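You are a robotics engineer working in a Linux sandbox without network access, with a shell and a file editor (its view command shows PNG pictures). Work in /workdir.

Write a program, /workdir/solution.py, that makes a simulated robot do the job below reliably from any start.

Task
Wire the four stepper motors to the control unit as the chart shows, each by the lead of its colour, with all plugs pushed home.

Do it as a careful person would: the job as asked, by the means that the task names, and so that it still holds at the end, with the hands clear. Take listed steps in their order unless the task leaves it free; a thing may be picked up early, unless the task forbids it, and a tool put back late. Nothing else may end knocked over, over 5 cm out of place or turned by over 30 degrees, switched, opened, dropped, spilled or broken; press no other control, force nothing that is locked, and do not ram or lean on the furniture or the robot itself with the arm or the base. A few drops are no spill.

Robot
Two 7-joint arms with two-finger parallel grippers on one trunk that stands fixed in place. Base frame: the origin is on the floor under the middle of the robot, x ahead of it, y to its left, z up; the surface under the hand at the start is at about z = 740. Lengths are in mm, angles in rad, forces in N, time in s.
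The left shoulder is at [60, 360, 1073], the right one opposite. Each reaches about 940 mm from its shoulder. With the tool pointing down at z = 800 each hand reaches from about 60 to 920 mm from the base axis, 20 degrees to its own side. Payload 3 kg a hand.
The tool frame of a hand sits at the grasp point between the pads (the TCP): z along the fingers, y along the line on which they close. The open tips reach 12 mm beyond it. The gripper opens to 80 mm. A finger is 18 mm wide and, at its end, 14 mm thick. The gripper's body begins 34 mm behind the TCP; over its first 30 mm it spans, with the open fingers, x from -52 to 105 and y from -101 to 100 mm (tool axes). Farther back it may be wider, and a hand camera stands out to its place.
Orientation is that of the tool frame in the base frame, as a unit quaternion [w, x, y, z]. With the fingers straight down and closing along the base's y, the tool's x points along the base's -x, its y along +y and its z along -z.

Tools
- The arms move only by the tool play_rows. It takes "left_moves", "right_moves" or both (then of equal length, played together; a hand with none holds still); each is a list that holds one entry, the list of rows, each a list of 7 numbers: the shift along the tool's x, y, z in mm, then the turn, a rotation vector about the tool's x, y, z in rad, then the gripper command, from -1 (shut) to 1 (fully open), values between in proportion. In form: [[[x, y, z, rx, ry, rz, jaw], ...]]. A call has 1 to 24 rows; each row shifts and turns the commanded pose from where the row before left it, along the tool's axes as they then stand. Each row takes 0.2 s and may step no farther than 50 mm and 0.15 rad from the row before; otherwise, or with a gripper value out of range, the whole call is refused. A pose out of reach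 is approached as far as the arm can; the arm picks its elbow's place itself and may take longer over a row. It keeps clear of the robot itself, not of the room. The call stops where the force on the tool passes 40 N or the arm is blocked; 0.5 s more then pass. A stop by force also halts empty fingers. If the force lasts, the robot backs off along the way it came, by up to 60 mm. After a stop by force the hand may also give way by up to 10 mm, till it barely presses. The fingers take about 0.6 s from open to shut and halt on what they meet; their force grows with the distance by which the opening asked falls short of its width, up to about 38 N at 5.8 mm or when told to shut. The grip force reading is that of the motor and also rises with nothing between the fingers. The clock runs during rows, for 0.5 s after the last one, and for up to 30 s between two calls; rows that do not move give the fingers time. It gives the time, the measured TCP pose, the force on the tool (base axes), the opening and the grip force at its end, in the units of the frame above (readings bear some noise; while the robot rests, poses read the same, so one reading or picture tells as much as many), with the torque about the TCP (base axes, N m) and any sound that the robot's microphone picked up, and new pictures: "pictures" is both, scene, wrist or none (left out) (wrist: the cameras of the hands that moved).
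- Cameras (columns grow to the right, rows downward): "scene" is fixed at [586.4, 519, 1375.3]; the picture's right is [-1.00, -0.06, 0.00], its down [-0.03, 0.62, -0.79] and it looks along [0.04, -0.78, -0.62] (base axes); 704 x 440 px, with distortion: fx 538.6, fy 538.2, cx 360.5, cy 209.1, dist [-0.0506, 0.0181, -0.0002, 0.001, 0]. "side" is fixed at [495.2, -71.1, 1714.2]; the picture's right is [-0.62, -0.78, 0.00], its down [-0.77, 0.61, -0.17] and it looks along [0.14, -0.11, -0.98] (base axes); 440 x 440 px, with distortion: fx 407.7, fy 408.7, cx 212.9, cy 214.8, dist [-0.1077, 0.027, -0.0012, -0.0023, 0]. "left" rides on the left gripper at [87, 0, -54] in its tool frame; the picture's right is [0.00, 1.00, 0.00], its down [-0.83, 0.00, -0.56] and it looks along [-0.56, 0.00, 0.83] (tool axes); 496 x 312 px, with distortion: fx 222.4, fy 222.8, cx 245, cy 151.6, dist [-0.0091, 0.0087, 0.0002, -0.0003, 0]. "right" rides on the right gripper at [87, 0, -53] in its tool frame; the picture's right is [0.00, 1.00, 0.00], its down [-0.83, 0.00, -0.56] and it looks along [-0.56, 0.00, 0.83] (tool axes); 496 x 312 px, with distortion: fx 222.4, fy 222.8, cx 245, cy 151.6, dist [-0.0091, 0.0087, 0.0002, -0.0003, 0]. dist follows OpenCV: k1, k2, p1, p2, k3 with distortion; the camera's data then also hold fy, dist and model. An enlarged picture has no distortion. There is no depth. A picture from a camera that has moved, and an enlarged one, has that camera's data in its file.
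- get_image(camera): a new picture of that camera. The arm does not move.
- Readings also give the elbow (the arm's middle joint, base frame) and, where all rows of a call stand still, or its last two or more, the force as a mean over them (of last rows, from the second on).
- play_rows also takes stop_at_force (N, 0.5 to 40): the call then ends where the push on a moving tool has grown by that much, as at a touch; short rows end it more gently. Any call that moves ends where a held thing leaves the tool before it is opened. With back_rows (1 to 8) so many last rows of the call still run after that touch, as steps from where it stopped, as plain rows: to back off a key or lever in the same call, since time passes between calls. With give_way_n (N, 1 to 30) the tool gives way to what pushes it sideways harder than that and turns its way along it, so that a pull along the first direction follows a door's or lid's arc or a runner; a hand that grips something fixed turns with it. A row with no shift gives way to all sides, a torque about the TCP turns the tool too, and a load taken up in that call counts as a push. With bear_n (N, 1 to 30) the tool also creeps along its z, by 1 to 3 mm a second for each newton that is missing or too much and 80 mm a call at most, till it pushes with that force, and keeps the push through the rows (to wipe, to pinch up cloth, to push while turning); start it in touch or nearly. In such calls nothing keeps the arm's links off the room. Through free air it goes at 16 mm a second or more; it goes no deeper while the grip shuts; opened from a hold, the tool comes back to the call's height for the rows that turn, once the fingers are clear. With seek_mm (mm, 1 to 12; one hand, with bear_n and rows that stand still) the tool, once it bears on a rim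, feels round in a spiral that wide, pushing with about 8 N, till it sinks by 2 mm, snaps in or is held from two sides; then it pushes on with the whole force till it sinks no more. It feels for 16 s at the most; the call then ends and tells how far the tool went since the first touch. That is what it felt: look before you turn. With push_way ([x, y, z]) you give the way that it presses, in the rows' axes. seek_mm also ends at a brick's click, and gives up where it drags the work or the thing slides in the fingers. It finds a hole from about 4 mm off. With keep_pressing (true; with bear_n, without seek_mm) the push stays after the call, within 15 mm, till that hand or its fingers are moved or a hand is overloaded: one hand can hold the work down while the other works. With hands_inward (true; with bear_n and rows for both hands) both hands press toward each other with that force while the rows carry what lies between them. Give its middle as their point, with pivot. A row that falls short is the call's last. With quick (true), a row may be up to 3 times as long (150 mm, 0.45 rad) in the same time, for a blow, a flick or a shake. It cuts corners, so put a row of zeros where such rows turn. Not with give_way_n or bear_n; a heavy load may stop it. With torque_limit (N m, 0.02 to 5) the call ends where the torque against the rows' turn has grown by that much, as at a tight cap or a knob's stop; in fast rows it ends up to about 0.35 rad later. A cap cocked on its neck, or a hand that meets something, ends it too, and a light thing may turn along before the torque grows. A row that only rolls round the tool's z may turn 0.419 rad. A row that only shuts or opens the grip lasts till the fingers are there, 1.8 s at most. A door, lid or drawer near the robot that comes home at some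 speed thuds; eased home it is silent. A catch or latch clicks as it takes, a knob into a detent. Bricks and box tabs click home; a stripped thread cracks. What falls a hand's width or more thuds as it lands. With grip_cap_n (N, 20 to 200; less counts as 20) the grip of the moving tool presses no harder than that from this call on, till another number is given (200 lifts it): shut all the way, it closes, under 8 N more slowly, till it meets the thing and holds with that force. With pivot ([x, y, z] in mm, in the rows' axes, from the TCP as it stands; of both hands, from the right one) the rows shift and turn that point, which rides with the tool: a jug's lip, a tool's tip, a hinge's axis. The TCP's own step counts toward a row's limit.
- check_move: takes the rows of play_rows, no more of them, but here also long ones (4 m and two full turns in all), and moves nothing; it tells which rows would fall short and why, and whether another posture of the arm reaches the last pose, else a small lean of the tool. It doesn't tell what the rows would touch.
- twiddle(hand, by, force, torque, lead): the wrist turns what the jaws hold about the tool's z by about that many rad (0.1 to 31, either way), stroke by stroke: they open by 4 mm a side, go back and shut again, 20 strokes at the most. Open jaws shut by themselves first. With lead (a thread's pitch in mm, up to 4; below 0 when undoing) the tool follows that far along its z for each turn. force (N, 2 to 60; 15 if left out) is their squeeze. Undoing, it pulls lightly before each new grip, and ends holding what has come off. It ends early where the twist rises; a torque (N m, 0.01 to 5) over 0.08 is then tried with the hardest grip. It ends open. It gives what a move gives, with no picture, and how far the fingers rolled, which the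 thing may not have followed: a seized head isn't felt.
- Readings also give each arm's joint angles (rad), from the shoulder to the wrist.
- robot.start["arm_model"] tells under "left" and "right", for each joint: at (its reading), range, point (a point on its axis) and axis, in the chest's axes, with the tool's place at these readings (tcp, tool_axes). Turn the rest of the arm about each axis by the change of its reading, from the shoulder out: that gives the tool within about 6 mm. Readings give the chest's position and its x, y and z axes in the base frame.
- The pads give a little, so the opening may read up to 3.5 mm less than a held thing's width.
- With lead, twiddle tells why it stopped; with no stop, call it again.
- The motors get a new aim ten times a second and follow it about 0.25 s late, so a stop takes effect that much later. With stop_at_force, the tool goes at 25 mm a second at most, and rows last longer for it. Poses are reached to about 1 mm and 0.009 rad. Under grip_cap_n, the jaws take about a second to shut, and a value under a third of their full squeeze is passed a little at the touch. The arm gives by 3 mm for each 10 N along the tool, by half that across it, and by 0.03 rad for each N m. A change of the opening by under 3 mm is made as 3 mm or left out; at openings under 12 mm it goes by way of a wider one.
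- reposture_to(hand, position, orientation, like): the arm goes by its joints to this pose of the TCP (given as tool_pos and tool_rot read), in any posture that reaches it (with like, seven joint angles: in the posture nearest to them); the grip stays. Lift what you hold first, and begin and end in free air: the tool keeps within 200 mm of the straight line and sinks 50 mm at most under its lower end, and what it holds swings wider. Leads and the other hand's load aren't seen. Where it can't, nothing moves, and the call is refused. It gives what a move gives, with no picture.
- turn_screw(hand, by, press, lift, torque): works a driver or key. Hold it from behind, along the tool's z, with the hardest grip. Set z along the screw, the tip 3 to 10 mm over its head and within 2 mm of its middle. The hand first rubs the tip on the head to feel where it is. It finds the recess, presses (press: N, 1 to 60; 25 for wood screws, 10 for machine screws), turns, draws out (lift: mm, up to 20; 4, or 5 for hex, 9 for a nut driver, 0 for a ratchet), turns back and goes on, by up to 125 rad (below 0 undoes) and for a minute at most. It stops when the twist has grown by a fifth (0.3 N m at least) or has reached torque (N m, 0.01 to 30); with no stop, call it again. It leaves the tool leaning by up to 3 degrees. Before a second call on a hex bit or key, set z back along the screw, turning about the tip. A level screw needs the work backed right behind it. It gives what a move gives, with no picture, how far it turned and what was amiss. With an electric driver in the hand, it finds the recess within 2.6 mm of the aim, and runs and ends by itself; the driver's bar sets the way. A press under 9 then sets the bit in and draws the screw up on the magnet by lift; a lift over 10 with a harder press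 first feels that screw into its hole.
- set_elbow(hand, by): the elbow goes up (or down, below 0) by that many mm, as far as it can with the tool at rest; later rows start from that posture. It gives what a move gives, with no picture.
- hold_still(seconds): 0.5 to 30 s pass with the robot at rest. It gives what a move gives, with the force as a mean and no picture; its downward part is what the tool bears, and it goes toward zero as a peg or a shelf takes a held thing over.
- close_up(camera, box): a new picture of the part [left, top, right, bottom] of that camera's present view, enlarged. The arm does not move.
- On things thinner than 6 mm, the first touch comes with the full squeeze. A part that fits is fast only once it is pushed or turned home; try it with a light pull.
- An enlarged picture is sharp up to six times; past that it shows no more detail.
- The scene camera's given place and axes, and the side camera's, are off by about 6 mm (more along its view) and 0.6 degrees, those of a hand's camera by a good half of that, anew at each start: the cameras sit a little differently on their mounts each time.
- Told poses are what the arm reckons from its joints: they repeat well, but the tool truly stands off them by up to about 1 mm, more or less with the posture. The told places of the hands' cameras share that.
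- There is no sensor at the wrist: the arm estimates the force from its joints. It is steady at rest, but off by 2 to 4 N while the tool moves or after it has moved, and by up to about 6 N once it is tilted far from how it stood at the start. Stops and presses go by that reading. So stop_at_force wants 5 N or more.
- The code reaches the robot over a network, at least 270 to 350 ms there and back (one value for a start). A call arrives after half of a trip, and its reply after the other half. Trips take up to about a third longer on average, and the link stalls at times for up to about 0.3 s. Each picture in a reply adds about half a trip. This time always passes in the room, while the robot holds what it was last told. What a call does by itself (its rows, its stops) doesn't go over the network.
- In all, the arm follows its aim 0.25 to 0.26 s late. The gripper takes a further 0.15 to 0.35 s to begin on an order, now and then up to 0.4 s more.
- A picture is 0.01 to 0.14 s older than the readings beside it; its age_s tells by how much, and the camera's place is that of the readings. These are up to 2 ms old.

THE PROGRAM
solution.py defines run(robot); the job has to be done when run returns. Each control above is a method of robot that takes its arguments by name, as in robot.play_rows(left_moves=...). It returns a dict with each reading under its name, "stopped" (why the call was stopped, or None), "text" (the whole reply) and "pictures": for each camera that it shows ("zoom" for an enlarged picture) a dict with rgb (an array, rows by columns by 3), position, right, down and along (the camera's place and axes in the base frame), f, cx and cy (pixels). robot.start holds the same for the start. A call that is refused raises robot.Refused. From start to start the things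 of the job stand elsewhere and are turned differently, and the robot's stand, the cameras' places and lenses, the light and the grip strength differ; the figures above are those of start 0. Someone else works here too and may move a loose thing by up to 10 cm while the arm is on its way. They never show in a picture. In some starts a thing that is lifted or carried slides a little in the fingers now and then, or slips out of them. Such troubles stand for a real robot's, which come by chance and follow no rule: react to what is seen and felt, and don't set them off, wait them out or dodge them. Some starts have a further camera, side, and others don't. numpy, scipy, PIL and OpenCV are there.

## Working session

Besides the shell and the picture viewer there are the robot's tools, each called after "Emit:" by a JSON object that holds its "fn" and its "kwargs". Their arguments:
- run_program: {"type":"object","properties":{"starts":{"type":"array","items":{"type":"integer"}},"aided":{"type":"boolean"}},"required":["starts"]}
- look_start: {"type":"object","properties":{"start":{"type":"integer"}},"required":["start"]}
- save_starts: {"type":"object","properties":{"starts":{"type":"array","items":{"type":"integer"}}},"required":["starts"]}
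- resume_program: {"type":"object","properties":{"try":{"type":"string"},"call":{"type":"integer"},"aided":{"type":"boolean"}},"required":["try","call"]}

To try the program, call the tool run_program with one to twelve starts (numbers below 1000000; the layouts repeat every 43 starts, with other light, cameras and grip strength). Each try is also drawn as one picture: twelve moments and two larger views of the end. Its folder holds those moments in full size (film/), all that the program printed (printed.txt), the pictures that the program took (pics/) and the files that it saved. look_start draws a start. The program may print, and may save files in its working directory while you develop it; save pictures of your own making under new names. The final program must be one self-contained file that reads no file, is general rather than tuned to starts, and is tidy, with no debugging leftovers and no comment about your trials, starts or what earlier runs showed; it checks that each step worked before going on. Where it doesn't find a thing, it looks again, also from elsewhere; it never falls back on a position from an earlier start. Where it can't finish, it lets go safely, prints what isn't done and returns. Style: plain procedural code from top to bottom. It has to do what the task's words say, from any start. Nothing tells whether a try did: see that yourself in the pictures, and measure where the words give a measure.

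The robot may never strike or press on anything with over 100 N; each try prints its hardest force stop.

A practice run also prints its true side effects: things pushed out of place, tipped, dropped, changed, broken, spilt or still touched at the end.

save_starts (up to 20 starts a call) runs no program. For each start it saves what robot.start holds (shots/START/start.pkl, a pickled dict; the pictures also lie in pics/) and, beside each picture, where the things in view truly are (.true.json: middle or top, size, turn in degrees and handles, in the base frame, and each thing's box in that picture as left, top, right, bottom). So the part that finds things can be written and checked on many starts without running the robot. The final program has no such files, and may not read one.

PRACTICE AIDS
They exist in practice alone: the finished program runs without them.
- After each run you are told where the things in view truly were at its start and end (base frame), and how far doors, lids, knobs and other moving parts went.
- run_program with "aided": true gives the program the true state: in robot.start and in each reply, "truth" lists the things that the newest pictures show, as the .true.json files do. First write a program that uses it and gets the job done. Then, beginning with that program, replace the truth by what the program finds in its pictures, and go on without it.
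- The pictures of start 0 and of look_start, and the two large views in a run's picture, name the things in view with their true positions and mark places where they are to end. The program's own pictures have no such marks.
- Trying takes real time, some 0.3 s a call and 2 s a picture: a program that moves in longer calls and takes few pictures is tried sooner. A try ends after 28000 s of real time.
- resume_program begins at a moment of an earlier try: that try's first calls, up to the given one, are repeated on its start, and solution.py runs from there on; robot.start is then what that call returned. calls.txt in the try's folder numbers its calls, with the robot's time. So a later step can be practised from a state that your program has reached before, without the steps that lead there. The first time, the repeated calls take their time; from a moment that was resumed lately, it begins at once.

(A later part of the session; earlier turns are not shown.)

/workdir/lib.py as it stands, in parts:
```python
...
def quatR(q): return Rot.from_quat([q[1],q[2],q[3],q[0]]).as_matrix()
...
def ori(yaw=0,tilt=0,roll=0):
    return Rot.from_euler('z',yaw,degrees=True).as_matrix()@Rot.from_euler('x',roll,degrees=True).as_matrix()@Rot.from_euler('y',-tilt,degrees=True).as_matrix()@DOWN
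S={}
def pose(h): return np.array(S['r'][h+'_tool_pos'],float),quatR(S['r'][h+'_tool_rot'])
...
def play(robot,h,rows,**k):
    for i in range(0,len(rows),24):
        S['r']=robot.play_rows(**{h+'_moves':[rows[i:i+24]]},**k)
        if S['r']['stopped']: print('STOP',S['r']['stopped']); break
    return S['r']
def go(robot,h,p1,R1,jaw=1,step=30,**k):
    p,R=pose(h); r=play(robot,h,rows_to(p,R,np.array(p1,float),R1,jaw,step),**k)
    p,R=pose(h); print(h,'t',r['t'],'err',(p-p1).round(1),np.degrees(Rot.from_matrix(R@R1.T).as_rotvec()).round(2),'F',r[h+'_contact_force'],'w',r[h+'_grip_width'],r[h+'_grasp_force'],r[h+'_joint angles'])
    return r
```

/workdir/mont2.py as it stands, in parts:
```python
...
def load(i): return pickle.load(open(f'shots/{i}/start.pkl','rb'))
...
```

View /workdir/tmp/a.png

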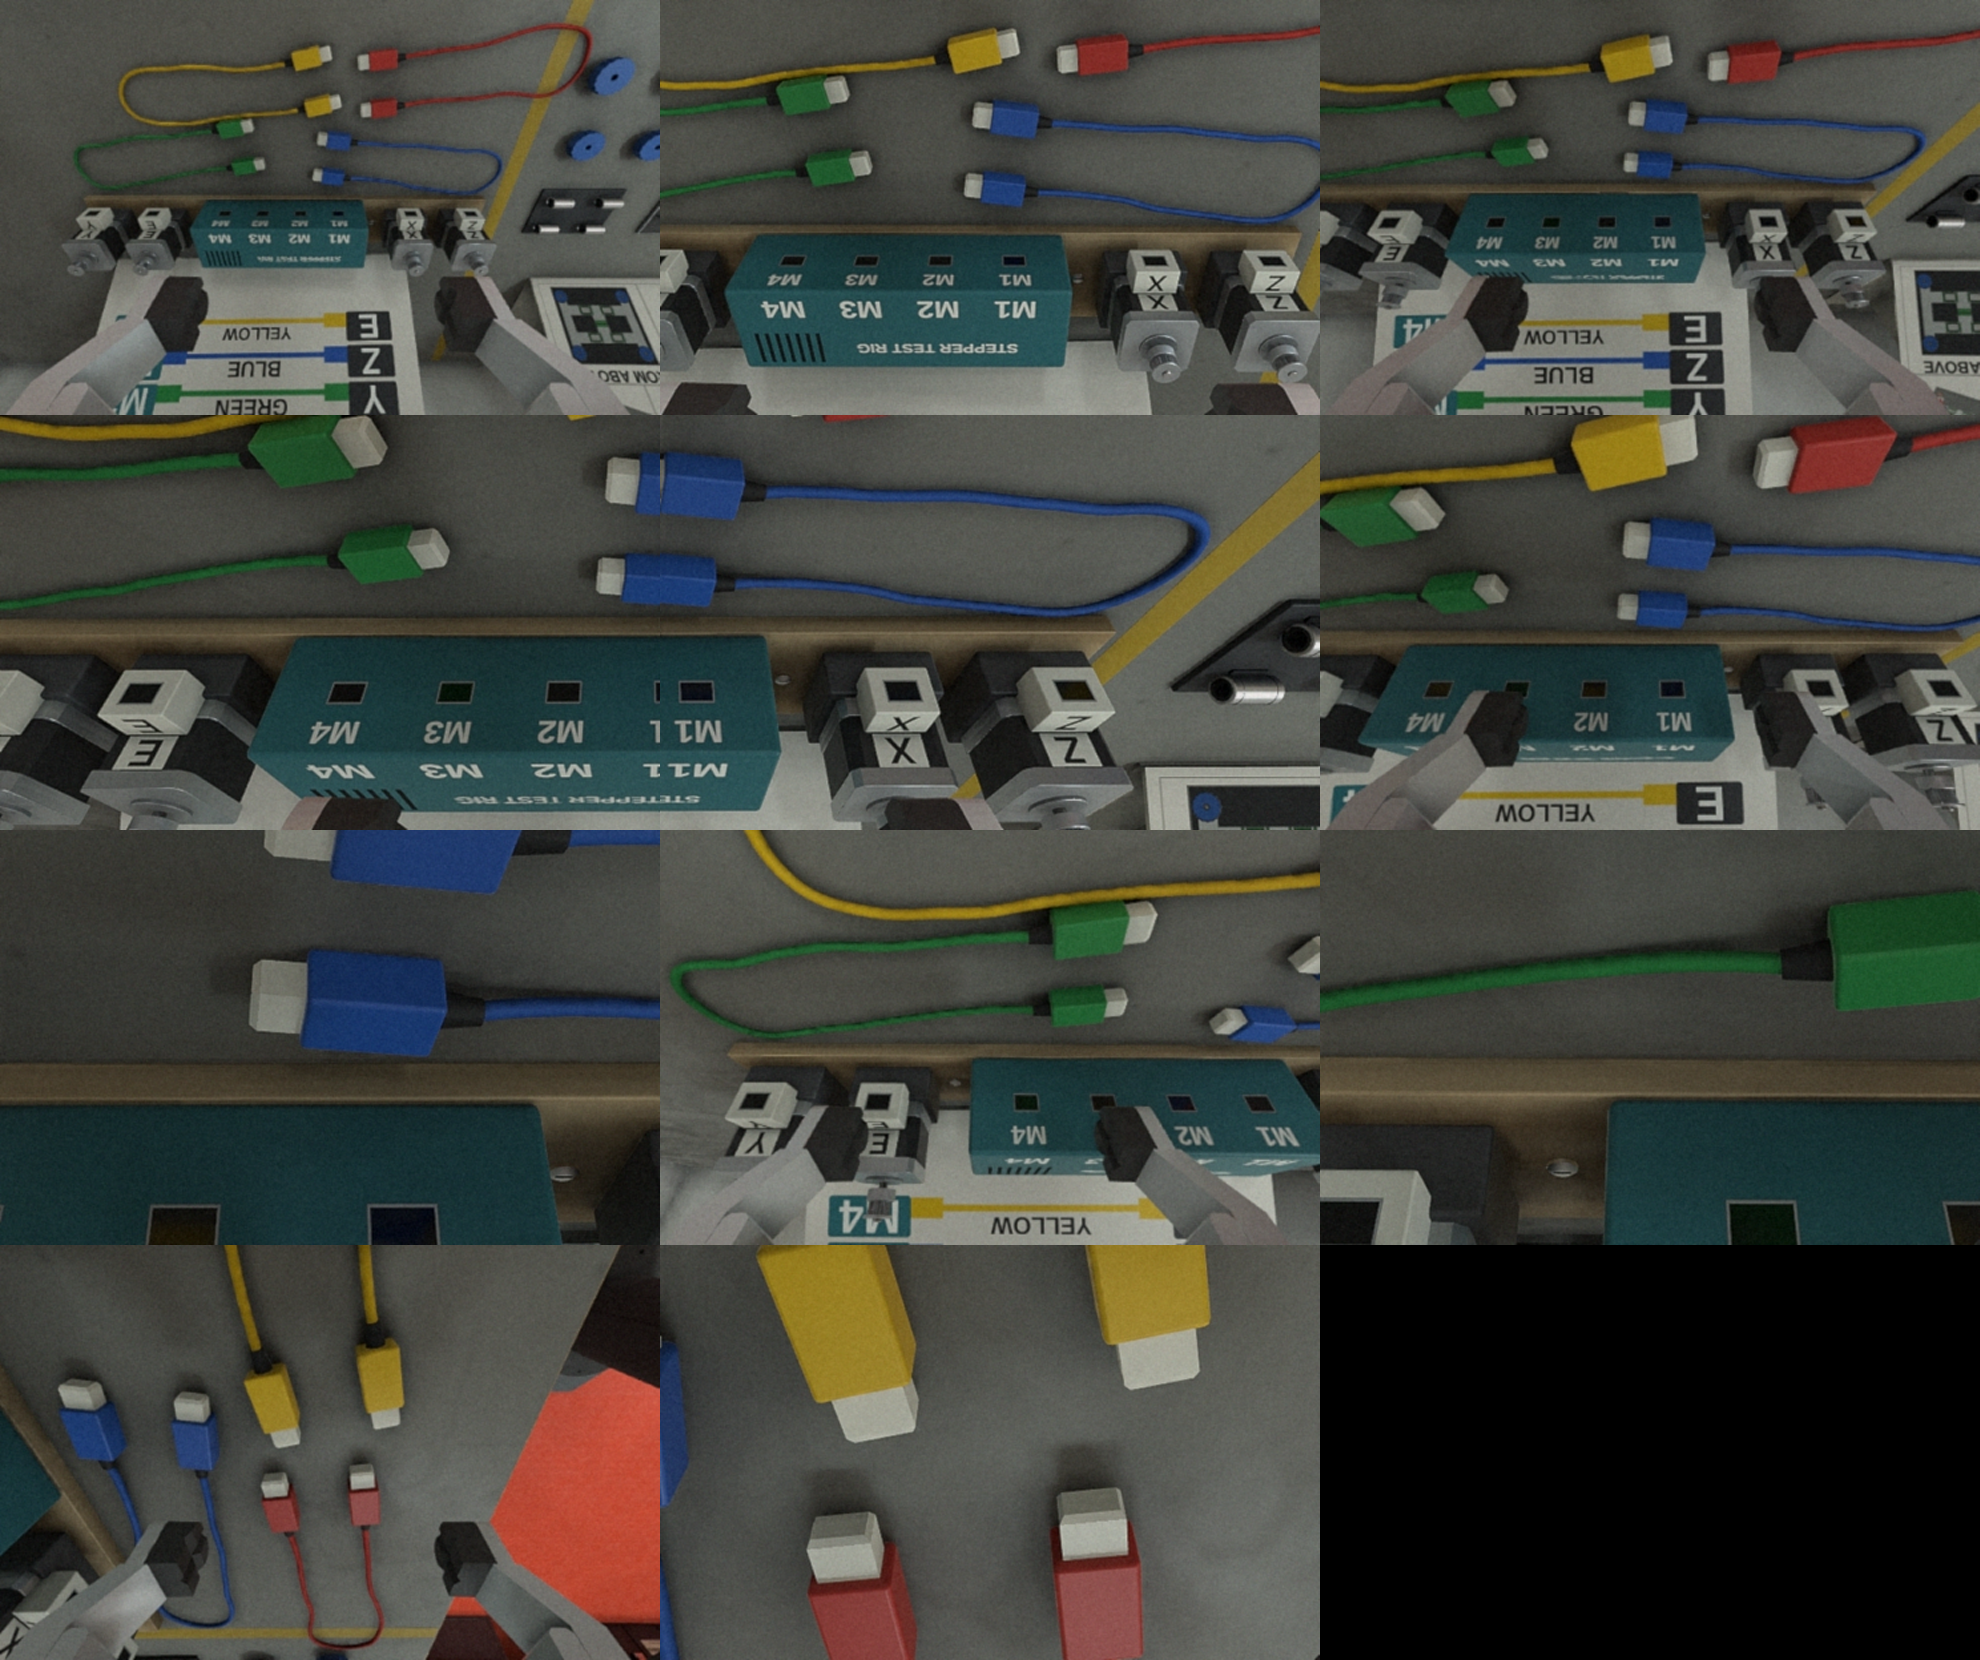

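```bash
cd /workdir; cat > geo.py <<'E'
import numpy as np, cv2, pickle, json
def project(c,P):
    d=np.asarray(P,float)-c['position']; z=d@c['along']; x=d@c['right']/z; y=d@c['down']/z
    if 'dist' in c:
        k1,k2,p1,p2,k3=c['dist']; r=x*x+y*y; s=1+k1*r+k2*r*r
        x,y=x*s+2*p1*x*y+p2*(r+2*x*x), y*s+p1*(r+2*y*y)+2*p2*x*y
    return np.stack([c['cx']+c['f']*x, c['cy']+c.get('fy',c['f'])*y],-1)
def ray(c,uv):
    uv=np.asarray(uv,float); K=np.array([[c['f'],0,c['cx']],[0,c.get('fy',c['f']),c['cy']],[0,0,1]])
    n=cv2.undistortPoints(uv.reshape(-1,1,2),K,np.array(c.get('dist',[0]*5),float)).reshape(uv.shape)
    d=n[...,:1]*c['right']+n[...,1:]*c['down']+c['along']; return d/np.linalg.norm(d,axis=-1,keepdims=True)
def tri(obs):
    A=np.zeros((3,3));b=np.zeros(3)
    for c,uv in obs:
        d=ray(c,uv); M=np.eye(3)-np.outer(d,d); A+=M; b+=M@c['position']
    P=np.linalg.solve(A,b); return P,[np.round(project(c,P)-uv,1) for c,uv in obs]
def loadpic(path):
    c={k:(np.array(v) if isinstance(v,list) else v) for k,v in json.load(open(path+'.json')).items()}
    c['rgb']=cv2.imread(path+'.png')[:,:,::-1].copy(); return c
def warp(c,O,U,V,nu,nv):
    g=np.asarray(O,float)+np.arange(nu)[None,:,None]*np.asarray(U,float)+np.arange(nv)[:,None,None]*np.asarray(V,float)
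    uv=project(c,g).astype(np.float32); return cv2.remap(c['rgb'],uv[...,0],uv[...,1],cv2.INTER_CUBIC)
E
python3 -c "
from geo import *
o=[list(v[3].values())[0] for v in pickle.load(open('runs/003_start0/views.pkl','rb'))]
def m(i,x,y): return o[i],(np.array([x-660*(i%3),y-415*(i//3)])+.5)/1.33-.5
for n,l in dict(M1=[(1,1014,261),(4,697,692),(5,1672,689)],M2=[(1,940,260),(3,563,692),(5,1593,689)],M3=[(1,866,260),(3,455,692),(7,1104,1103)],M4=[(1,792,260),(3,348,692),(5,1437,689),(7,1026,1102)],
 X=[(1,1154,260),(4,903,691)],Z=[(1,1271,260),(4,1077,692),(5,1943,689)],E=[(3,140,693),(7,878,1102),(0,152,215)],Y=[(7,756,1101),(0,92,215)],
 unitTR=[(1,1072,293),(4,780,751)],unitTL=[(1,726,291),(3,248,753),(7,972,1156)],unitBL=[(1,756,236),(3,296,639),(7,972,1060)],unitBack=[(1,1063,366),(4,763,809)],
 Xtop=[(1,1166,373),(2,1771,306),(0,418,271)],XplateL=[(1,1119,315),(4,832,766)],boardR=[(4,1113,632),(1,1299,233)]).items():
    P,e=tri([m(*a) for a in l]); print(n,P.round(1),e)
cv2.imwrite('tmp/b.png',np.hstack([cv2.resize(o[11]['rgb'][:,:,::-1],None,fx=1.6,fy=1.6),cv2.resize(o[12]['rgb'][:,:,::-1],None,fx=1.6,fy=1.6)]))
"
```

```text
M1 [778.7 -65.7 777.4] [array([-0.3,  0. ]), array([-0.2, -0. ]), array([ 0.5, -0. ])]
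M2 [ 777.7 -109.8  777.6] [array([-0.2, -0. ]), array([-0.3, -0.1]), array([0.4, 0.1])]
M3 [ 778.4 -153.8  777.2] [array([0.2, 0.4]), array([-0.9,  0.5]), array([ 0.4, -0.8])]
M4 [ 778.8 -197.7  776.6] [array([0.8, 0.4]), array([-1.8,  0.4]), array([ 0., -0.]), array([ 0.2, -0.6])]
X [777.6  17.8 778. ] [array([-0.4,  0.1]), array([ 0.7, -0.2])]
Z [778.7  87.7 777.9] [array([-0.8,  1.1]), array([-1.2, -0.7]), array([ 2.4, -0.3])]
E [ 780.4 -282.5  776.3] [array([-1. ,  1.6]), array([-0.9, -0.5]), array([ 0.8, -0.2])]
Y [ 780.9 -352.8  776.3] [array([-1.7,  0.3]), array([0.8, 0.1])]
unitTR [783.6 -33.7 801.4] [array([-0.6,  0.1]), array([ 0.9, -0.1])]
unitTL [ 779.  -227.2  804.6] [array([ 0.3, -0.2]), array([-1.7,  2.7]), array([ 0.4, -1.9])]
unitBL [ 780.4 -229.1  748.5] [array([0.7, 0.3]), array([-1.5,  0.7]), array([ 0.1, -0.8])]
unitBack [840.8 -33.7 803.1] [array([ 0.8, -0.1]), array([-1.1,  0.1])]
Xtop [815.4  18.8 831.8] [array([ 1. , -0.5]), array([ 0.1, -0. ]), array([-0.6,  0.2])]
XplateL [803.6  -6.  798.4] [array([-3.4,  0.7]), array([ 4.9, -0.5])]
boardR [779.5 118.7 746.8] [array([ 1.2, -0.5]), array([-0.6,  0.4])]
```

View /workdir/tmp/b.png

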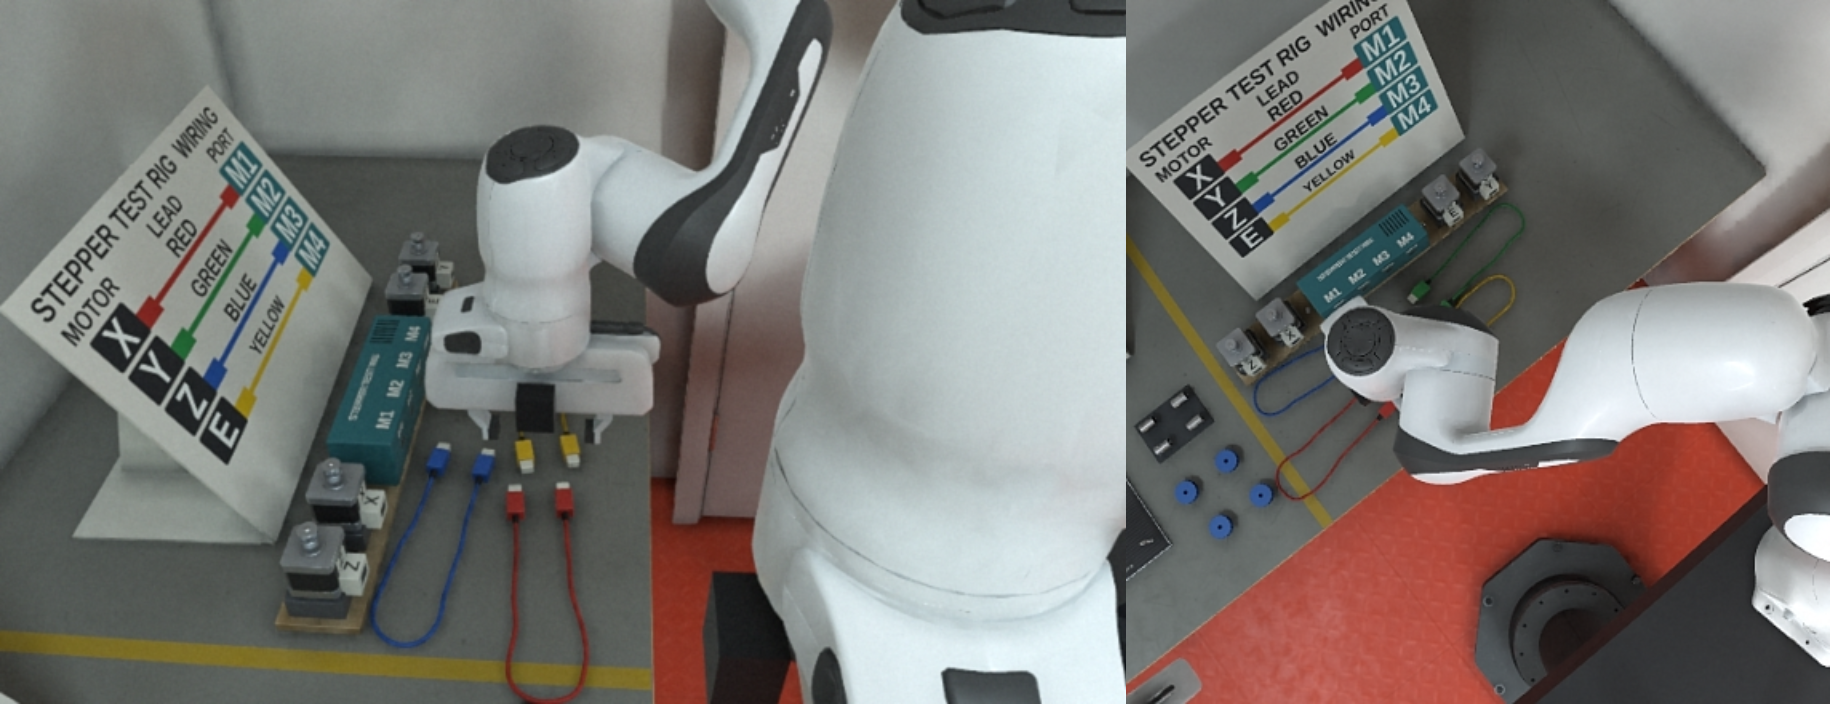

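```bash
cd /workdir
cat >> lib.py <<'E'
def project(c,P):
    d=np.asarray(P,float)-c['position']; z=d@c['along']; x=d@c['right']/z; y=d@c['down']/z
    return np.stack([c['cx']+c['f']*x, c['cy']+c.get('fy',c['f'])*y],-1)
OUT=[]
def keep(tag,r,cam=None):
    for k,p in r['pictures'].items():
        if cam in (None,k): OUT.append((tag,{a:b for a,b in S['r'].items() if a not in('pictures','text')},p))
    pickle.dump(OUT,open('views.pkl','wb'))
def zoom_at(robot,cam,c,P,z,tag=''):
    u,v=project(c,P); H,W=c['rgb'].shape[:2]; w,h=W/z,H/z
    l=float(np.clip(u-w/2,0,W-w)); t=float(np.clip(v-h/2,0,H-h))
    keep(tag,robot.close_up(camera=cam,box=[l,t,l+w,t+h]))
E
cat > main.py <<'E'
def run(robot):
    S['r']=robot.start; sc=robot.start['pictures']['scene']
    go(robot,'left',[250,500,1050],ori())
    go(robot,'right',[600,-50,980],ori(0,0,33.4),jaw=-1)
    p,R=pose('right'); zoom_at(robot,'scene',sc,p-50*R[:,2]+20*R[:,0],3.2,'side')
    zoom_at(robot,'scene',sc,p-20*R[:,2],6,'side')
    go(robot,'right',[600,-50,980],ori(90,33.4,0),jaw=-0.2)
    p,R=pose('right'); zoom_at(robot,'scene',sc,p-40*R[:,2],3.2,'front')
    zoom_at(robot,'scene',sc,p-20*R[:,2],6,'front')
    # grasp the near yellow plug
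    R=ori(103,10); c=np.array([625,-96,746.5])
    go(robot,'right',c+[0,0,50],R,jaw=-0.2)
    r=go(robot,'right',c+[0,0,8],R,jaw=-0.2,step=10,pictures='wrist'); keep('pre',r)
    r=play(robot,'right',[[0,0,0,0,0,0,-1]],pictures='wrist'); keep('shut',r); print(r['text'])
    def st(tag,p,R):
        r=go(robot,'right',p,R,jaw=-1,step=15,pictures='wrist'); keep(tag,r)
        zoom_at(robot,'scene',sc,[670,-200,760],2.2,tag)
    st('lift',c+[0,0,60],R)
    st('turn',[640,-150,810],ori(0,10))
    st('front',[735,-198,790],ori(0,10))
    st('back',[500,-198,790],ori(0,10))
    st('back2',[350,-198,790],ori(0,10))
    st('front2',[735,-198,790],ori(0,10))
E
cat lib.py main.py > solution.py
```

```text
(no output)
```

Emit:
{"fn": "run_program", "kwargs": {"starts": [0]}}

```text
start 0: the program ran to its end; ended at 44 s after 23 calls; force stops 0; side effects: tr yellow lead a is still touched; picture: runs/004_start0/film.png
truly, at the start (base frame, mm): red lead middle [635.0, 92.0, 742.0]; red plug middle [627.0, -25.0, 746.0], turned -173.0 degrees; red plug middle [672.0, -20.0, 746.0], turned -173.0 degrees; green lead middle [736.0, -291.0, 742.0]; green plug middle [694.0, -180.0, 746.0], turned 10.0 degrees; green plug middle [740.0, -173.0, 746.0], turned 9.0 degrees; blue lead middle [746.0, 46.0, 742.0]; blue plug middle [709.0, -65.0, 746.0], turned 173.0 degrees; blue plug middle [754.0, -71.0, 746.0], turned 173.0 degrees; yellow lead middle [662.0, -206.0, 742.0]; yellow plug middle [625.0, -96.0, 746.0], turned 13.0 degrees; yellow plug middle [670.0, -86.0, 746.0], turned 13.0 degrees; levelling nut middle [641.0, 198.0, 747.0], turned 0.0 degrees; levelling nut middle [641.0, 273.0, 747.0], turned 0.0 degrees; levelling nut middle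 [713.0, 210.0, 747.0], turned 0.0 degrees; levelling nut middle [713.0, 285.0, 747.0], turned 0.0 degrees
truly, at the end (base frame, mm): red lead middle [635.0, 92.0, 742.0]; red plug middle [627.0, -25.0, 746.0], turned -173.0 degrees; red plug middle [672.0, -20.0, 746.0], turned -173.0 degrees; green lead middle [736.0, -291.0, 742.0]; green plug middle [694.0, -180.0, 746.0], turned 10.0 degrees; green plug middle [740.0, -173.0, 746.0], turned 9.0 degrees; blue lead middle [746.0, 46.0, 742.0]; blue plug middle [709.0, -65.0, 746.0], turned 173.0 degrees; blue plug middle [754.0, -71.0, 746.0], turned 173.0 degrees; yellow lead middle [579.0, -195.0, 694.0]; yellow plug middle [735.0, -199.0, 783.0], turned -90.0 degrees; yellow plug middle [541.0, -193.0, 515.0], turned -174.0 degrees; wiring chart middle [987.0, -172.0, 873.0], turned -88.0 degrees; levelling nut middle [641.0, 198.0, 747.0], turned 0.0 degrees; levelling nut middle [713.0, 210.0, 747.0], turned 0.0 degrees; linear bearing middle [789.0, 215.0, 751.0], turned -90.0 degrees
left t 3.9 err [-0.3 -1.  -0.6] [-0.23 -0.11 -0.11] F [1.8, -0.8, -1.3] w 80.1 0.0 [-0.143, -1.197, -0.45, 2.946, -0.421, 1.375, -0.232]
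right t 7.1 err [ 0.3  0.3 -0.5] [-0.05  0.25 -0.04] F [0.1, -1.5, 0.7] w 0.0 29.5 [0.154, 0.265, 0.293, 2.061, 0.733, 0.709, -0.112]
right t 11.7 err [ 0.2 -0.1  0.1] [ 0.06 -0.33  0.24] F [-0.1, -0.7, 0.4] w 32.1 0.0 [-0.003, 0.278, 0.459, 2.072, 0.679, 0.677, -1.66]
right t 14.8 err [-0.6  0.1  0.1] [-0.11 -0.08 -0.13] F [0.3, -0.2, -0.3] w 32.1 0.1 [0.23, 0.642, 0.188, 1.943, 0.115, 0.543, -1.513]
right t 16.7 err [-0.6 -0.4 -0.6] [-0.12 -0.07 -0.22] F [1.0, -0.3, 1.8] w 32.1 0.1 [0.234, 0.738, 0.183, 1.911, 0.103, 0.478, -1.517]
t: 18.2
left_tool_pos: [250.3, 498.9, 1049.7]
left_tool_rot: [0.0, 0.0, 1.0, 0.0]
left_contact_force: [3.2, -1.3, -0.6]
left_mean force: [3.17, -1.24, -0.6]
left_wrist_torque: [0.16, 0.3, -0.07]
left_grip_width: 80.1
left_grasp_force: 0.0
left_joint angles: [-0.143, -1.194, -0.445, 2.944, -0.421, 1.374, -0.229]
left_elbow: [-208.9, 357.2, 1258.0]
right_tool_pos: [624.9, -96.2, 754.1]
right_tool_rot: [-0.054, 0.779, -0.622, -0.067]
right_contact_force: [0.8, -0.5, 1.3]
right_mean force: [0.83, -0.47, 1.5]
right_wrist_torque: [0.01, 0.09, 0.07]
right_grip_width: 15.3
right_grasp_force: 38.1
right_joint angles: [0.234, 0.74, 0.183, 1.909, 0.103, 0.48, -1.517]
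right_elbow: [321.9, -281.9, 1251.9]
right joints allow a turn about the tool's z of: [4.189, -2.793]
chest position: [-0.0, -0.1, 1073.2]
chest axes: [[1.0, 0.0, 0.0], [0.0, 1.0, 0.0], [0.0, 0.0, 1.0]]
right t 20.0 err [-0.4  0.2 -0.3] [0.2  0.1  0.13] F [-1.2, -0.8, -1.3] w 15.3 38.0 [0.213, 0.623, 0.204, 1.946, 0.11, 0.562, -1.513]
right t 24.6 err [ 0.3 -1.3  0.5] [ 0.12  0.24 -0.1 ] F [0.0, 0.9, -0.2] w 15.3 38.5 [0.74, 0.606, -0.363, 2.059, 0.363, 0.374, 0.126]
right t 27.7 err [-0.1  1.  -0.7] [-0.01 -0.1   0.11] F [-1.4, -0.7, -1.5] w 15.3 38.1 [0.562, 0.819, -0.337, 1.723, 0.398, 0.492, 0.007]
right t 32.4 err [-0.3  0.2  0.8] [-0.01 -0.1   0.11] F [0.3, -1.3, -1.1] w 15.3 38.1 [0.764, 0.391, -0.295, 2.555, 0.45, 0.061, 0.051]
right t 35.8 err [ 0.1 -0.1  0.3] [0.   0.24 0.  ] F [-0.3, -0.1, -1.3] w 15.3 37.9 [0.845, 0.213, -0.126, 2.944, 0.541, -0.168, 0.183]
right t 43.5 err [ 0.6 -1.1  0.7] [ 0.  -0.1  0. ] F [-0.3, -1.0, -0.2] w 15.0 38.1 [0.553, 0.815, -0.332, 1.724, 0.387, 0.492, 0.012]
```

```bash
cd /workdir; cat > show.py <<'E'
import pickle,numpy as np,cv2,sys
def sheet(ims,cols,w,out='tmp/a.png',tags=None):
    h=max(int(round(w*i.shape[0]/i.shape[1])) for i in ims); T=[]
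    for k,i in enumerate(ims):
        t=np.zeros((h,w,3),np.uint8); a=cv2.resize(i[:,:,::-1],(w,int(round(w*i.shape[0]/i.shape[1]))),interpolation=cv2.INTER_AREA if w<i.shape[1] else cv2.INTER_CUBIC); t[:a.shape[0]]=a
        if tags: cv2.putText(t,str(tags[k]),(3,14),0,0.5,(0,255,255),1)
        T.append(t)
    while len(T)%cols: T.append(T[0]*0)
    cv2.imwrite(out,np.vstack([np.hstack(T[j:j+cols]) for j in range(0,len(T),cols)]))
if __name__=='__main__':
    o=pickle.load(open(sys.argv[1],'rb')); idx=eval(sys.argv[2]) if len(sys.argv)>2 else range(len(o))
    sheet([o[i][2]['rgb'] for i in idx],int(sys.argv[3]) if len(sys.argv)>3 else 3,int(sys.argv[4]) if len(sys.argv)>4 else 500,tags=[f'{i} {o[i][0]}' for i in idx])
E
python3 show.py runs/004_start0/views.pkl "range(4,18)" 4 440
python3 -c "
from geo import *; from lib import quatR
o=pickle.load(open('runs/004_start0/views.pkl','rb')); T=[]
for i,ax in((0,0),(2,1)):
    _,r,c=o[i]; p=np.array(r['right_tool_pos']);R=quatR(r['right_tool_rot']); s=0.3
    im=warp(c,p-130*R[:,ax]-130*R[:,2],s*R[:,ax],s*R[:,2],int(260/s),int(160/s))[:,:,::-1].copy()
    for v in range(-120,130,10):
        x=int((v+130)/s); cv2.line(im,(x,0),(x,999),(0,255,0) if v%50 else (0,0,255),1); cv2.line(im,(0,x),(999,x),(0,255,0) if v%50 else (0,0,255),1)
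    raw=warp(c,p-130*R[:,ax]-130*R[:,2],s*R[:,ax],s*R[:,2],int(260/s),int(160/s))[:,:,::-1]
    T.append(cv2.addWeighted(im,.25,raw,.75,0))
cv2.imwrite('tmp/b.png',np.hstack(T))"
```

```text
(no output)
```

View /workdir/tmp/a.png

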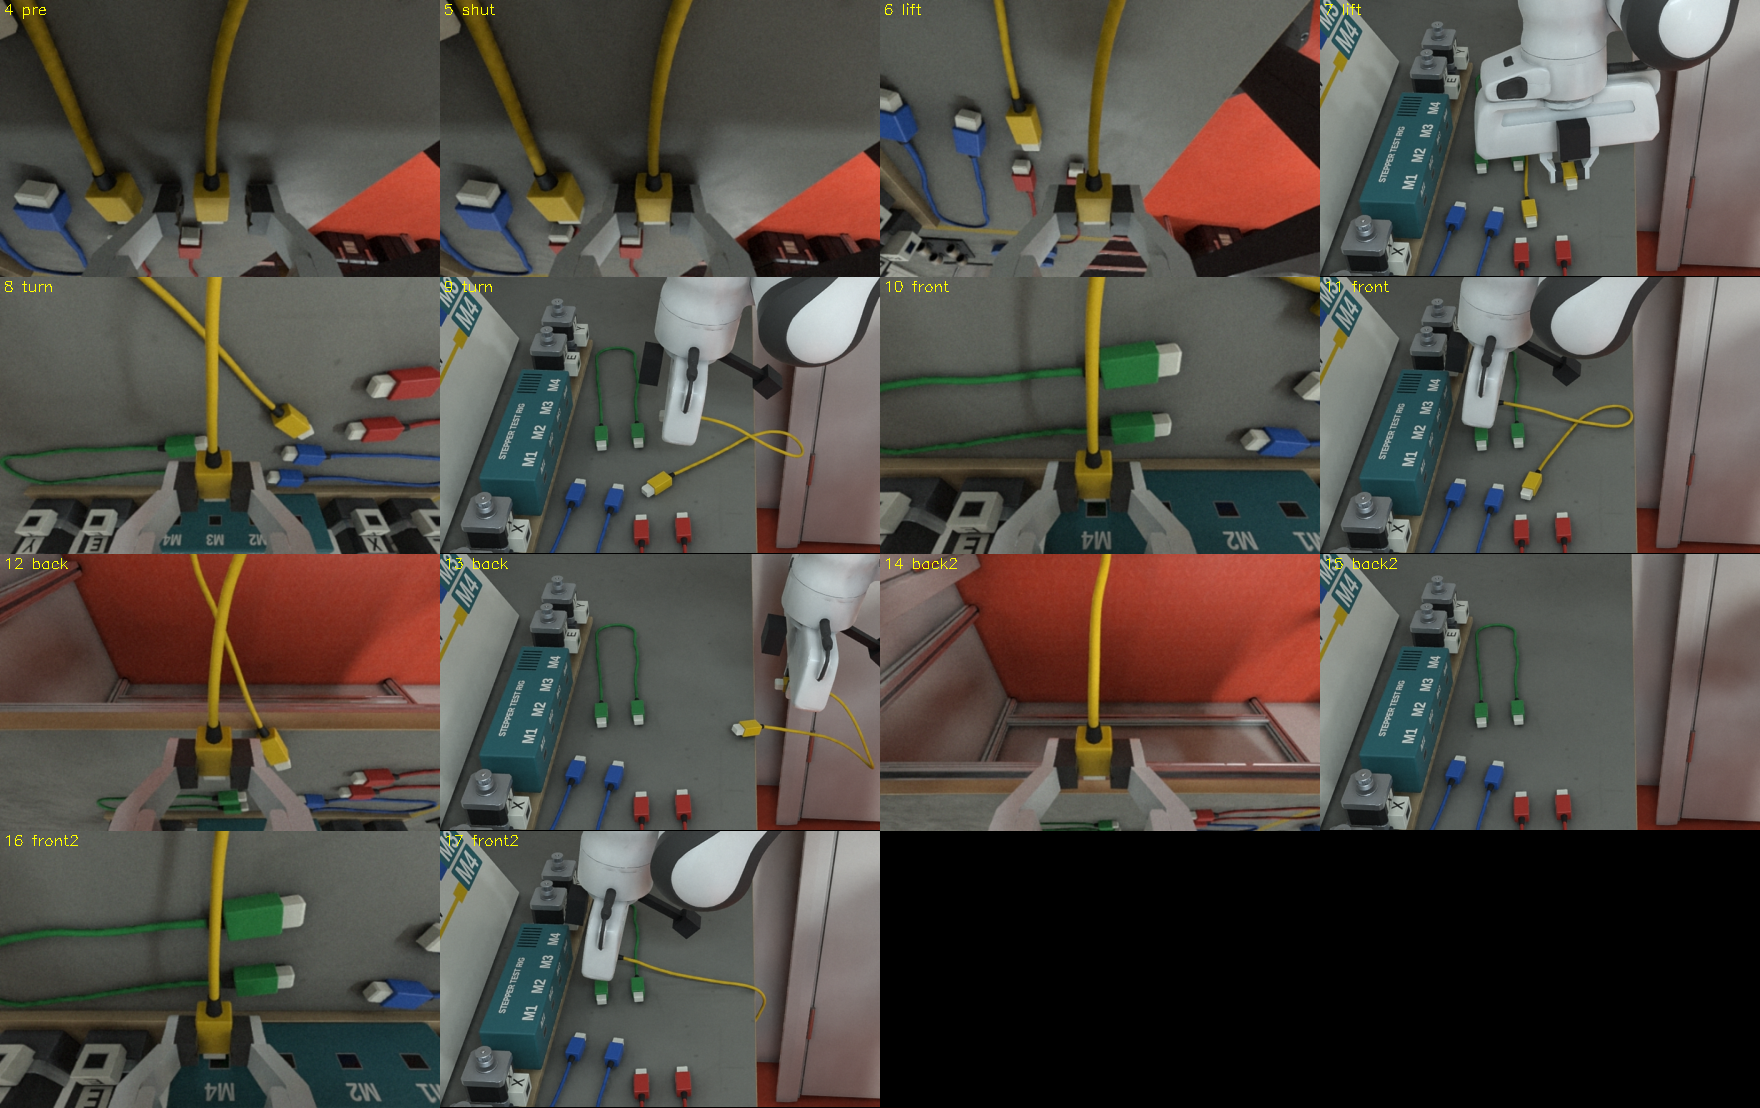

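View /workdir/tmp/b.png

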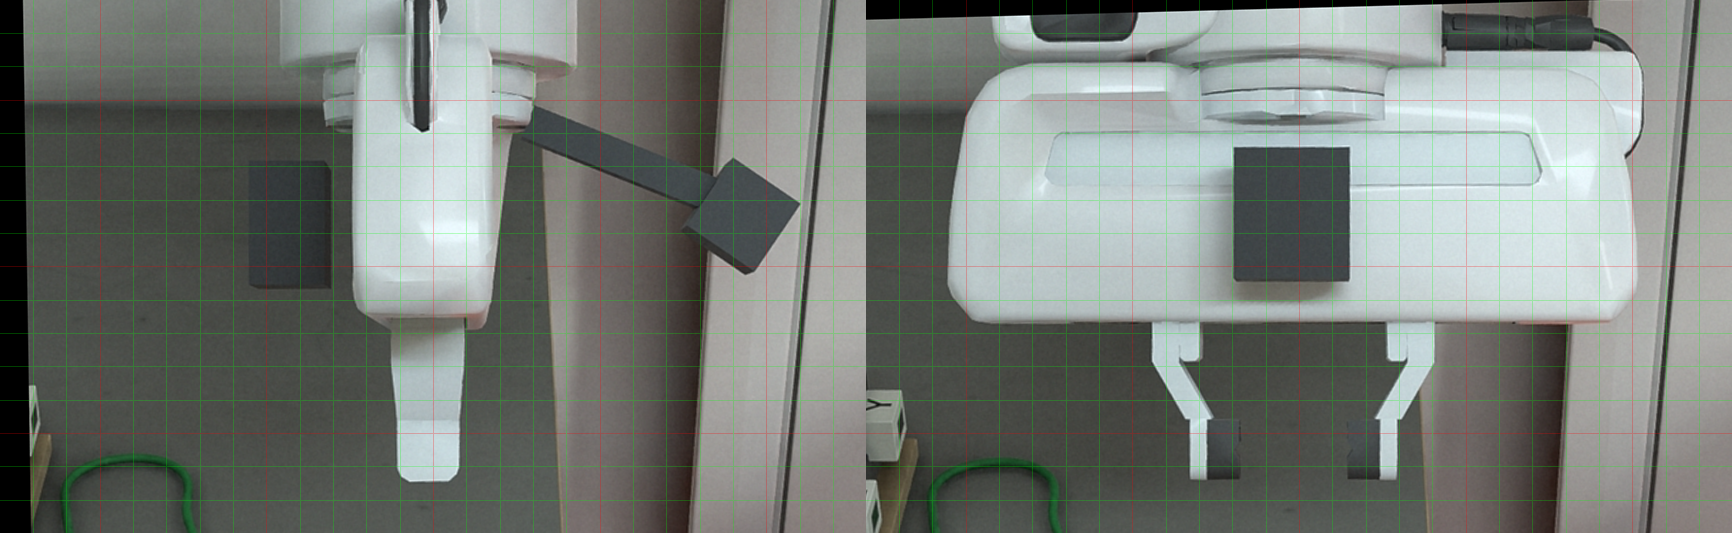

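```bash
cd /workdir
python3 -m pip list 2>/dev/null | head -30
cat > main.py <<'E'
def run(robot):
    S['r']=robot.start; wc=robot.start['pictures']['right']
    def Z(tag,box): keep(tag,robot.close_up(camera='right',box=list(box)))
    def at(tag,P,z):
        p,R=pose('right'); c=dict(wc); c['position']=p+R@[87,0,-53.5]; c['right']=R@[0,1,0]; c['down']=R@[-.8263,0,-.5633]; c['along']=R@[-.5633,0,.8263]
        zoom_at(robot,'right',c,P,z,tag)
    go(robot,'left',[450,400,1050],ori())
    c=np.array([625,-96,746.5])
    go(robot,'right',c+[40,0,45],ori(0,0),jaw=1); at('plug',c,4)
    Z('fing80',(80,170,410,300))
    go(robot,'right',c+[40,0,25],ori(0,15),jaw=1); at('plug',c,3)
    go(robot,'right',c+[0,-25,40],ori(-60,0),jaw=0); at('plug',c,4)
    Z('fing40',(145,180,345,300))
    go(robot,'right',c+[0,30,40],ori(50,0),jaw=-0.6); at('plug',c,4)
    Z('fing16',(180,190,310,272))
    R=ori(103,10)
    go(robot,'right',c+[0,0,50],R,jaw=-0.2); at('plug',c,5)
    r=go(robot,'right',c+[0,0,8],R,jaw=-0.2,step=10)
    r=play(robot,'right',[[0,0,0,0,0,0,-1]]); Z('held',(180,190,310,272))
    go(robot,'right',c+[0,0,50],R,jaw=-1)
    go(robot,'right',[700,-150,810],ori(0,10),jaw=-1)
    go(robot,'right',[735,-282,795],ori(0,10),jaw=-1); Z('E',(180,200,310,282))
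    go(robot,'right',[735,-282,765],ori(0,10),jaw=-1); Z('E',(180,230,310,312))
    go(robot,'right',[735,-198,765],ori(0,10),jaw=-1); Z('M4',(180,230,310,312))
    go(robot,'right',[740,-198,802],ori(0,10),jaw=-1); Z('M4',(180,200,310,282))
    go(robot,'right',[745,-198,782],ori(0,10),jaw=-1); Z('M4',(180,200,310,282))
E
cat lib.py main.py > solution.py
```

```text
(no output)
```

Emit:
{"fn": "run_program", "kwargs": {"starts": [0]}}

```text
start 0: the program ran to its end; ended at 39 s after 29 calls; force stops 0; side effects: tr yellow lead a is still touched; picture: runs/005_start0/film.png
truly, at the start (base frame, mm): red lead middle [635.0, 92.0, 742.0]; red plug middle [627.0, -25.0, 746.0], turned -173.0 degrees; red plug middle [672.0, -20.0, 746.0], turned -173.0 degrees; green lead middle [736.0, -291.0, 742.0]; green plug middle [694.0, -180.0, 746.0], turned 10.0 degrees; green plug middle [740.0, -173.0, 746.0], turned 9.0 degrees; blue lead middle [746.0, 46.0, 742.0]; blue plug middle [709.0, -65.0, 746.0], turned 173.0 degrees; blue plug middle [754.0, -71.0, 746.0], turned 173.0 degrees; yellow lead middle [662.0, -206.0, 742.0]; yellow plug middle [625.0, -96.0, 746.0], turned 13.0 degrees; yellow plug middle [670.0, -86.0, 746.0], turned 13.0 degrees; levelling nut middle [641.0, 198.0, 747.0], turned 0.0 degrees; levelling nut middle [641.0, 273.0, 747.0], turned 0.0 degrees; levelling nut middle [713.0, 210.0, 747.0], turned 0.0 degrees; levelling nut middle [713.0, 285.0, 747.0], turned 0.0 degrees
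truly, at the end (base frame, mm): red lead middle [635.0, 92.0, 742.0]; red plug middle [627.0, -25.0, 746.0], turned -173.0 degrees; red plug middle [672.0, -20.0, 746.0], turned -173.0 degrees; green lead middle [736.0, -285.0, 742.0]; green plug middle [694.0, -180.0, 746.0], turned 10.0 degrees; green plug middle [741.0, -161.0, 746.0], turned 4.0 degrees; blue lead middle [746.0, 46.0, 742.0]; blue plug middle [709.0, -65.0, 746.0], turned 173.0 degrees; blue plug middle [754.0, -71.0, 746.0], turned 173.0 degrees; yellow lead middle [630.0, -197.0, 748.0]; yellow plug middle [745.0, -198.0, 774.0], turned -90.0 degrees; yellow plug middle [669.0, -87.0, 746.0], turned -13.0 degrees; wiring chart middle [987.0, -172.0, 873.0], turned -88.0 degrees; levelling nut middle [641.0, 273.0, 747.0], turned 0.0 degrees; levelling nut middle [641.0, 198.0, 747.0], turned 0.0 degrees; levelling nut middle [713.0, 210.0, 747.0], turned 0.0 degrees
left t 2.7 err [ 0.  -0.2  0.3] [-0.11  0.   -0.11] F [3.0, -1.3, -1.6] w 80.1 0.0 [0.136, -0.466, -0.229, 2.588, -0.119, 1.012, -0.007]
right t 6.3 err [-0.5  0.2  0.1] [-0.11  0.    0.  ] F [-0.6, -1.6, 0.3] w 80.1 0.1 [0.295, 0.738, 0.126, 1.751, -0.141, 0.661, 0.499]
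right t 8.6 err [-0.1 -0.3 -0.1] [ 0.13 -0.06 -0.1 ] F [-1.9, -1.6, 0.0] w 80.1 0.0 [0.445, 0.737, -0.045, 1.913, -0.284, 0.262, 0.684]
right t 11.7 err [0.  0.2 0.1] [ 0.26 -0.02 -0.16] F [-0.4, -0.3, -0.6] w 39.9 0.0 [0.508, 0.642, -0.105, 1.951, 0.127, 0.553, 1.365]
right t 16.8 err [-0.4  0.  -0.7] [-0.26  0.01  0.41] F [-0.1, -0.3, 1.1] w 15.9 0.0 [0.23, 0.712, 0.257, 1.847, -0.298, 0.621, -0.208]
right t 20.2 err [-0.5  0.6  0.4] [-0.29  0.05  0.05] F [-0.9, 0.1, -0.3] w 32.1 0.1 [-0.147, 0.742, 0.565, 1.929, -0.374, 0.578, -1.192]
right t 22.5 err [ 0.7 -0.4  0.2] [ 0.19  0.13 -0.28] F [-0.7, -0.2, 0.1] w 32.1 0.1 [-0.113, 0.833, 0.517, 1.894, -0.405, 0.517, -1.185]
right t 25.6 err [-0.8  0.2 -0.4] [-0.29  0.03  0.21] F [-0.3, -1.9, -0.4] w 15.0 37.9 [-0.148, 0.742, 0.565, 1.93, -0.374, 0.578, -1.197]
right t 29.7 err [ 0.5 -0.8  0. ] [-0.13 -0.1   0.22] F [-0.4, -0.2, -0.8] w 15.0 38.2 [0.34, 0.686, -0.023, 1.84, -0.098, 0.45, 0.403]
right t 31.5 err [-0.7  1.3 -1.3] [ 0.35 -0.1  -0.08] F [-0.4, 0.3, -0.8] w 15.0 38.0 [0.101, 0.73, 0.016, 1.815, -0.058, 0.421, 0.166]
right t 33.0 err [ 0.2 -1.1  0.1] [ 0.02  0.13 -0.23] F [-0.3, 0.1, -0.4] w 15.0 37.9 [0.087, 0.796, 0.026, 1.784, -0.096, 0.391, 0.192]
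right t 34.9 err [ 0.  -0.5  0.2] [-0.13  0.24  0.22] F [-0.3, -1.5, -0.4] w 15.0 38.1 [0.234, 0.829, 0.003, 1.712, -0.105, 0.436, 0.323]
right t 36.6 err [-0.4  0.3 -0.3] [-0.09 -0.21 -0.24] F [-0.4, -0.9, 0.4] w 15.0 38.0 [0.234, 0.759, 0.003, 1.728, -0.099, 0.483, 0.325]
right t 38.1 err [0.4 0.2 0.5] [0.55 0.24 0.28] F [0.2, -0.4, -0.1] w 15.0 38.1 [0.218, 0.817, 0.017, 1.682, -0.093, 0.476, 0.302]
```

```bash
cd /workdir; python3 show.py runs/005_start0/views.pkl "range(14)" 4 496; tail -3 runs/005_start0/calls.txt
```

```text
27 37.0 s close_up
28 38.1 s play_rows
29 38.5 s close_up
```

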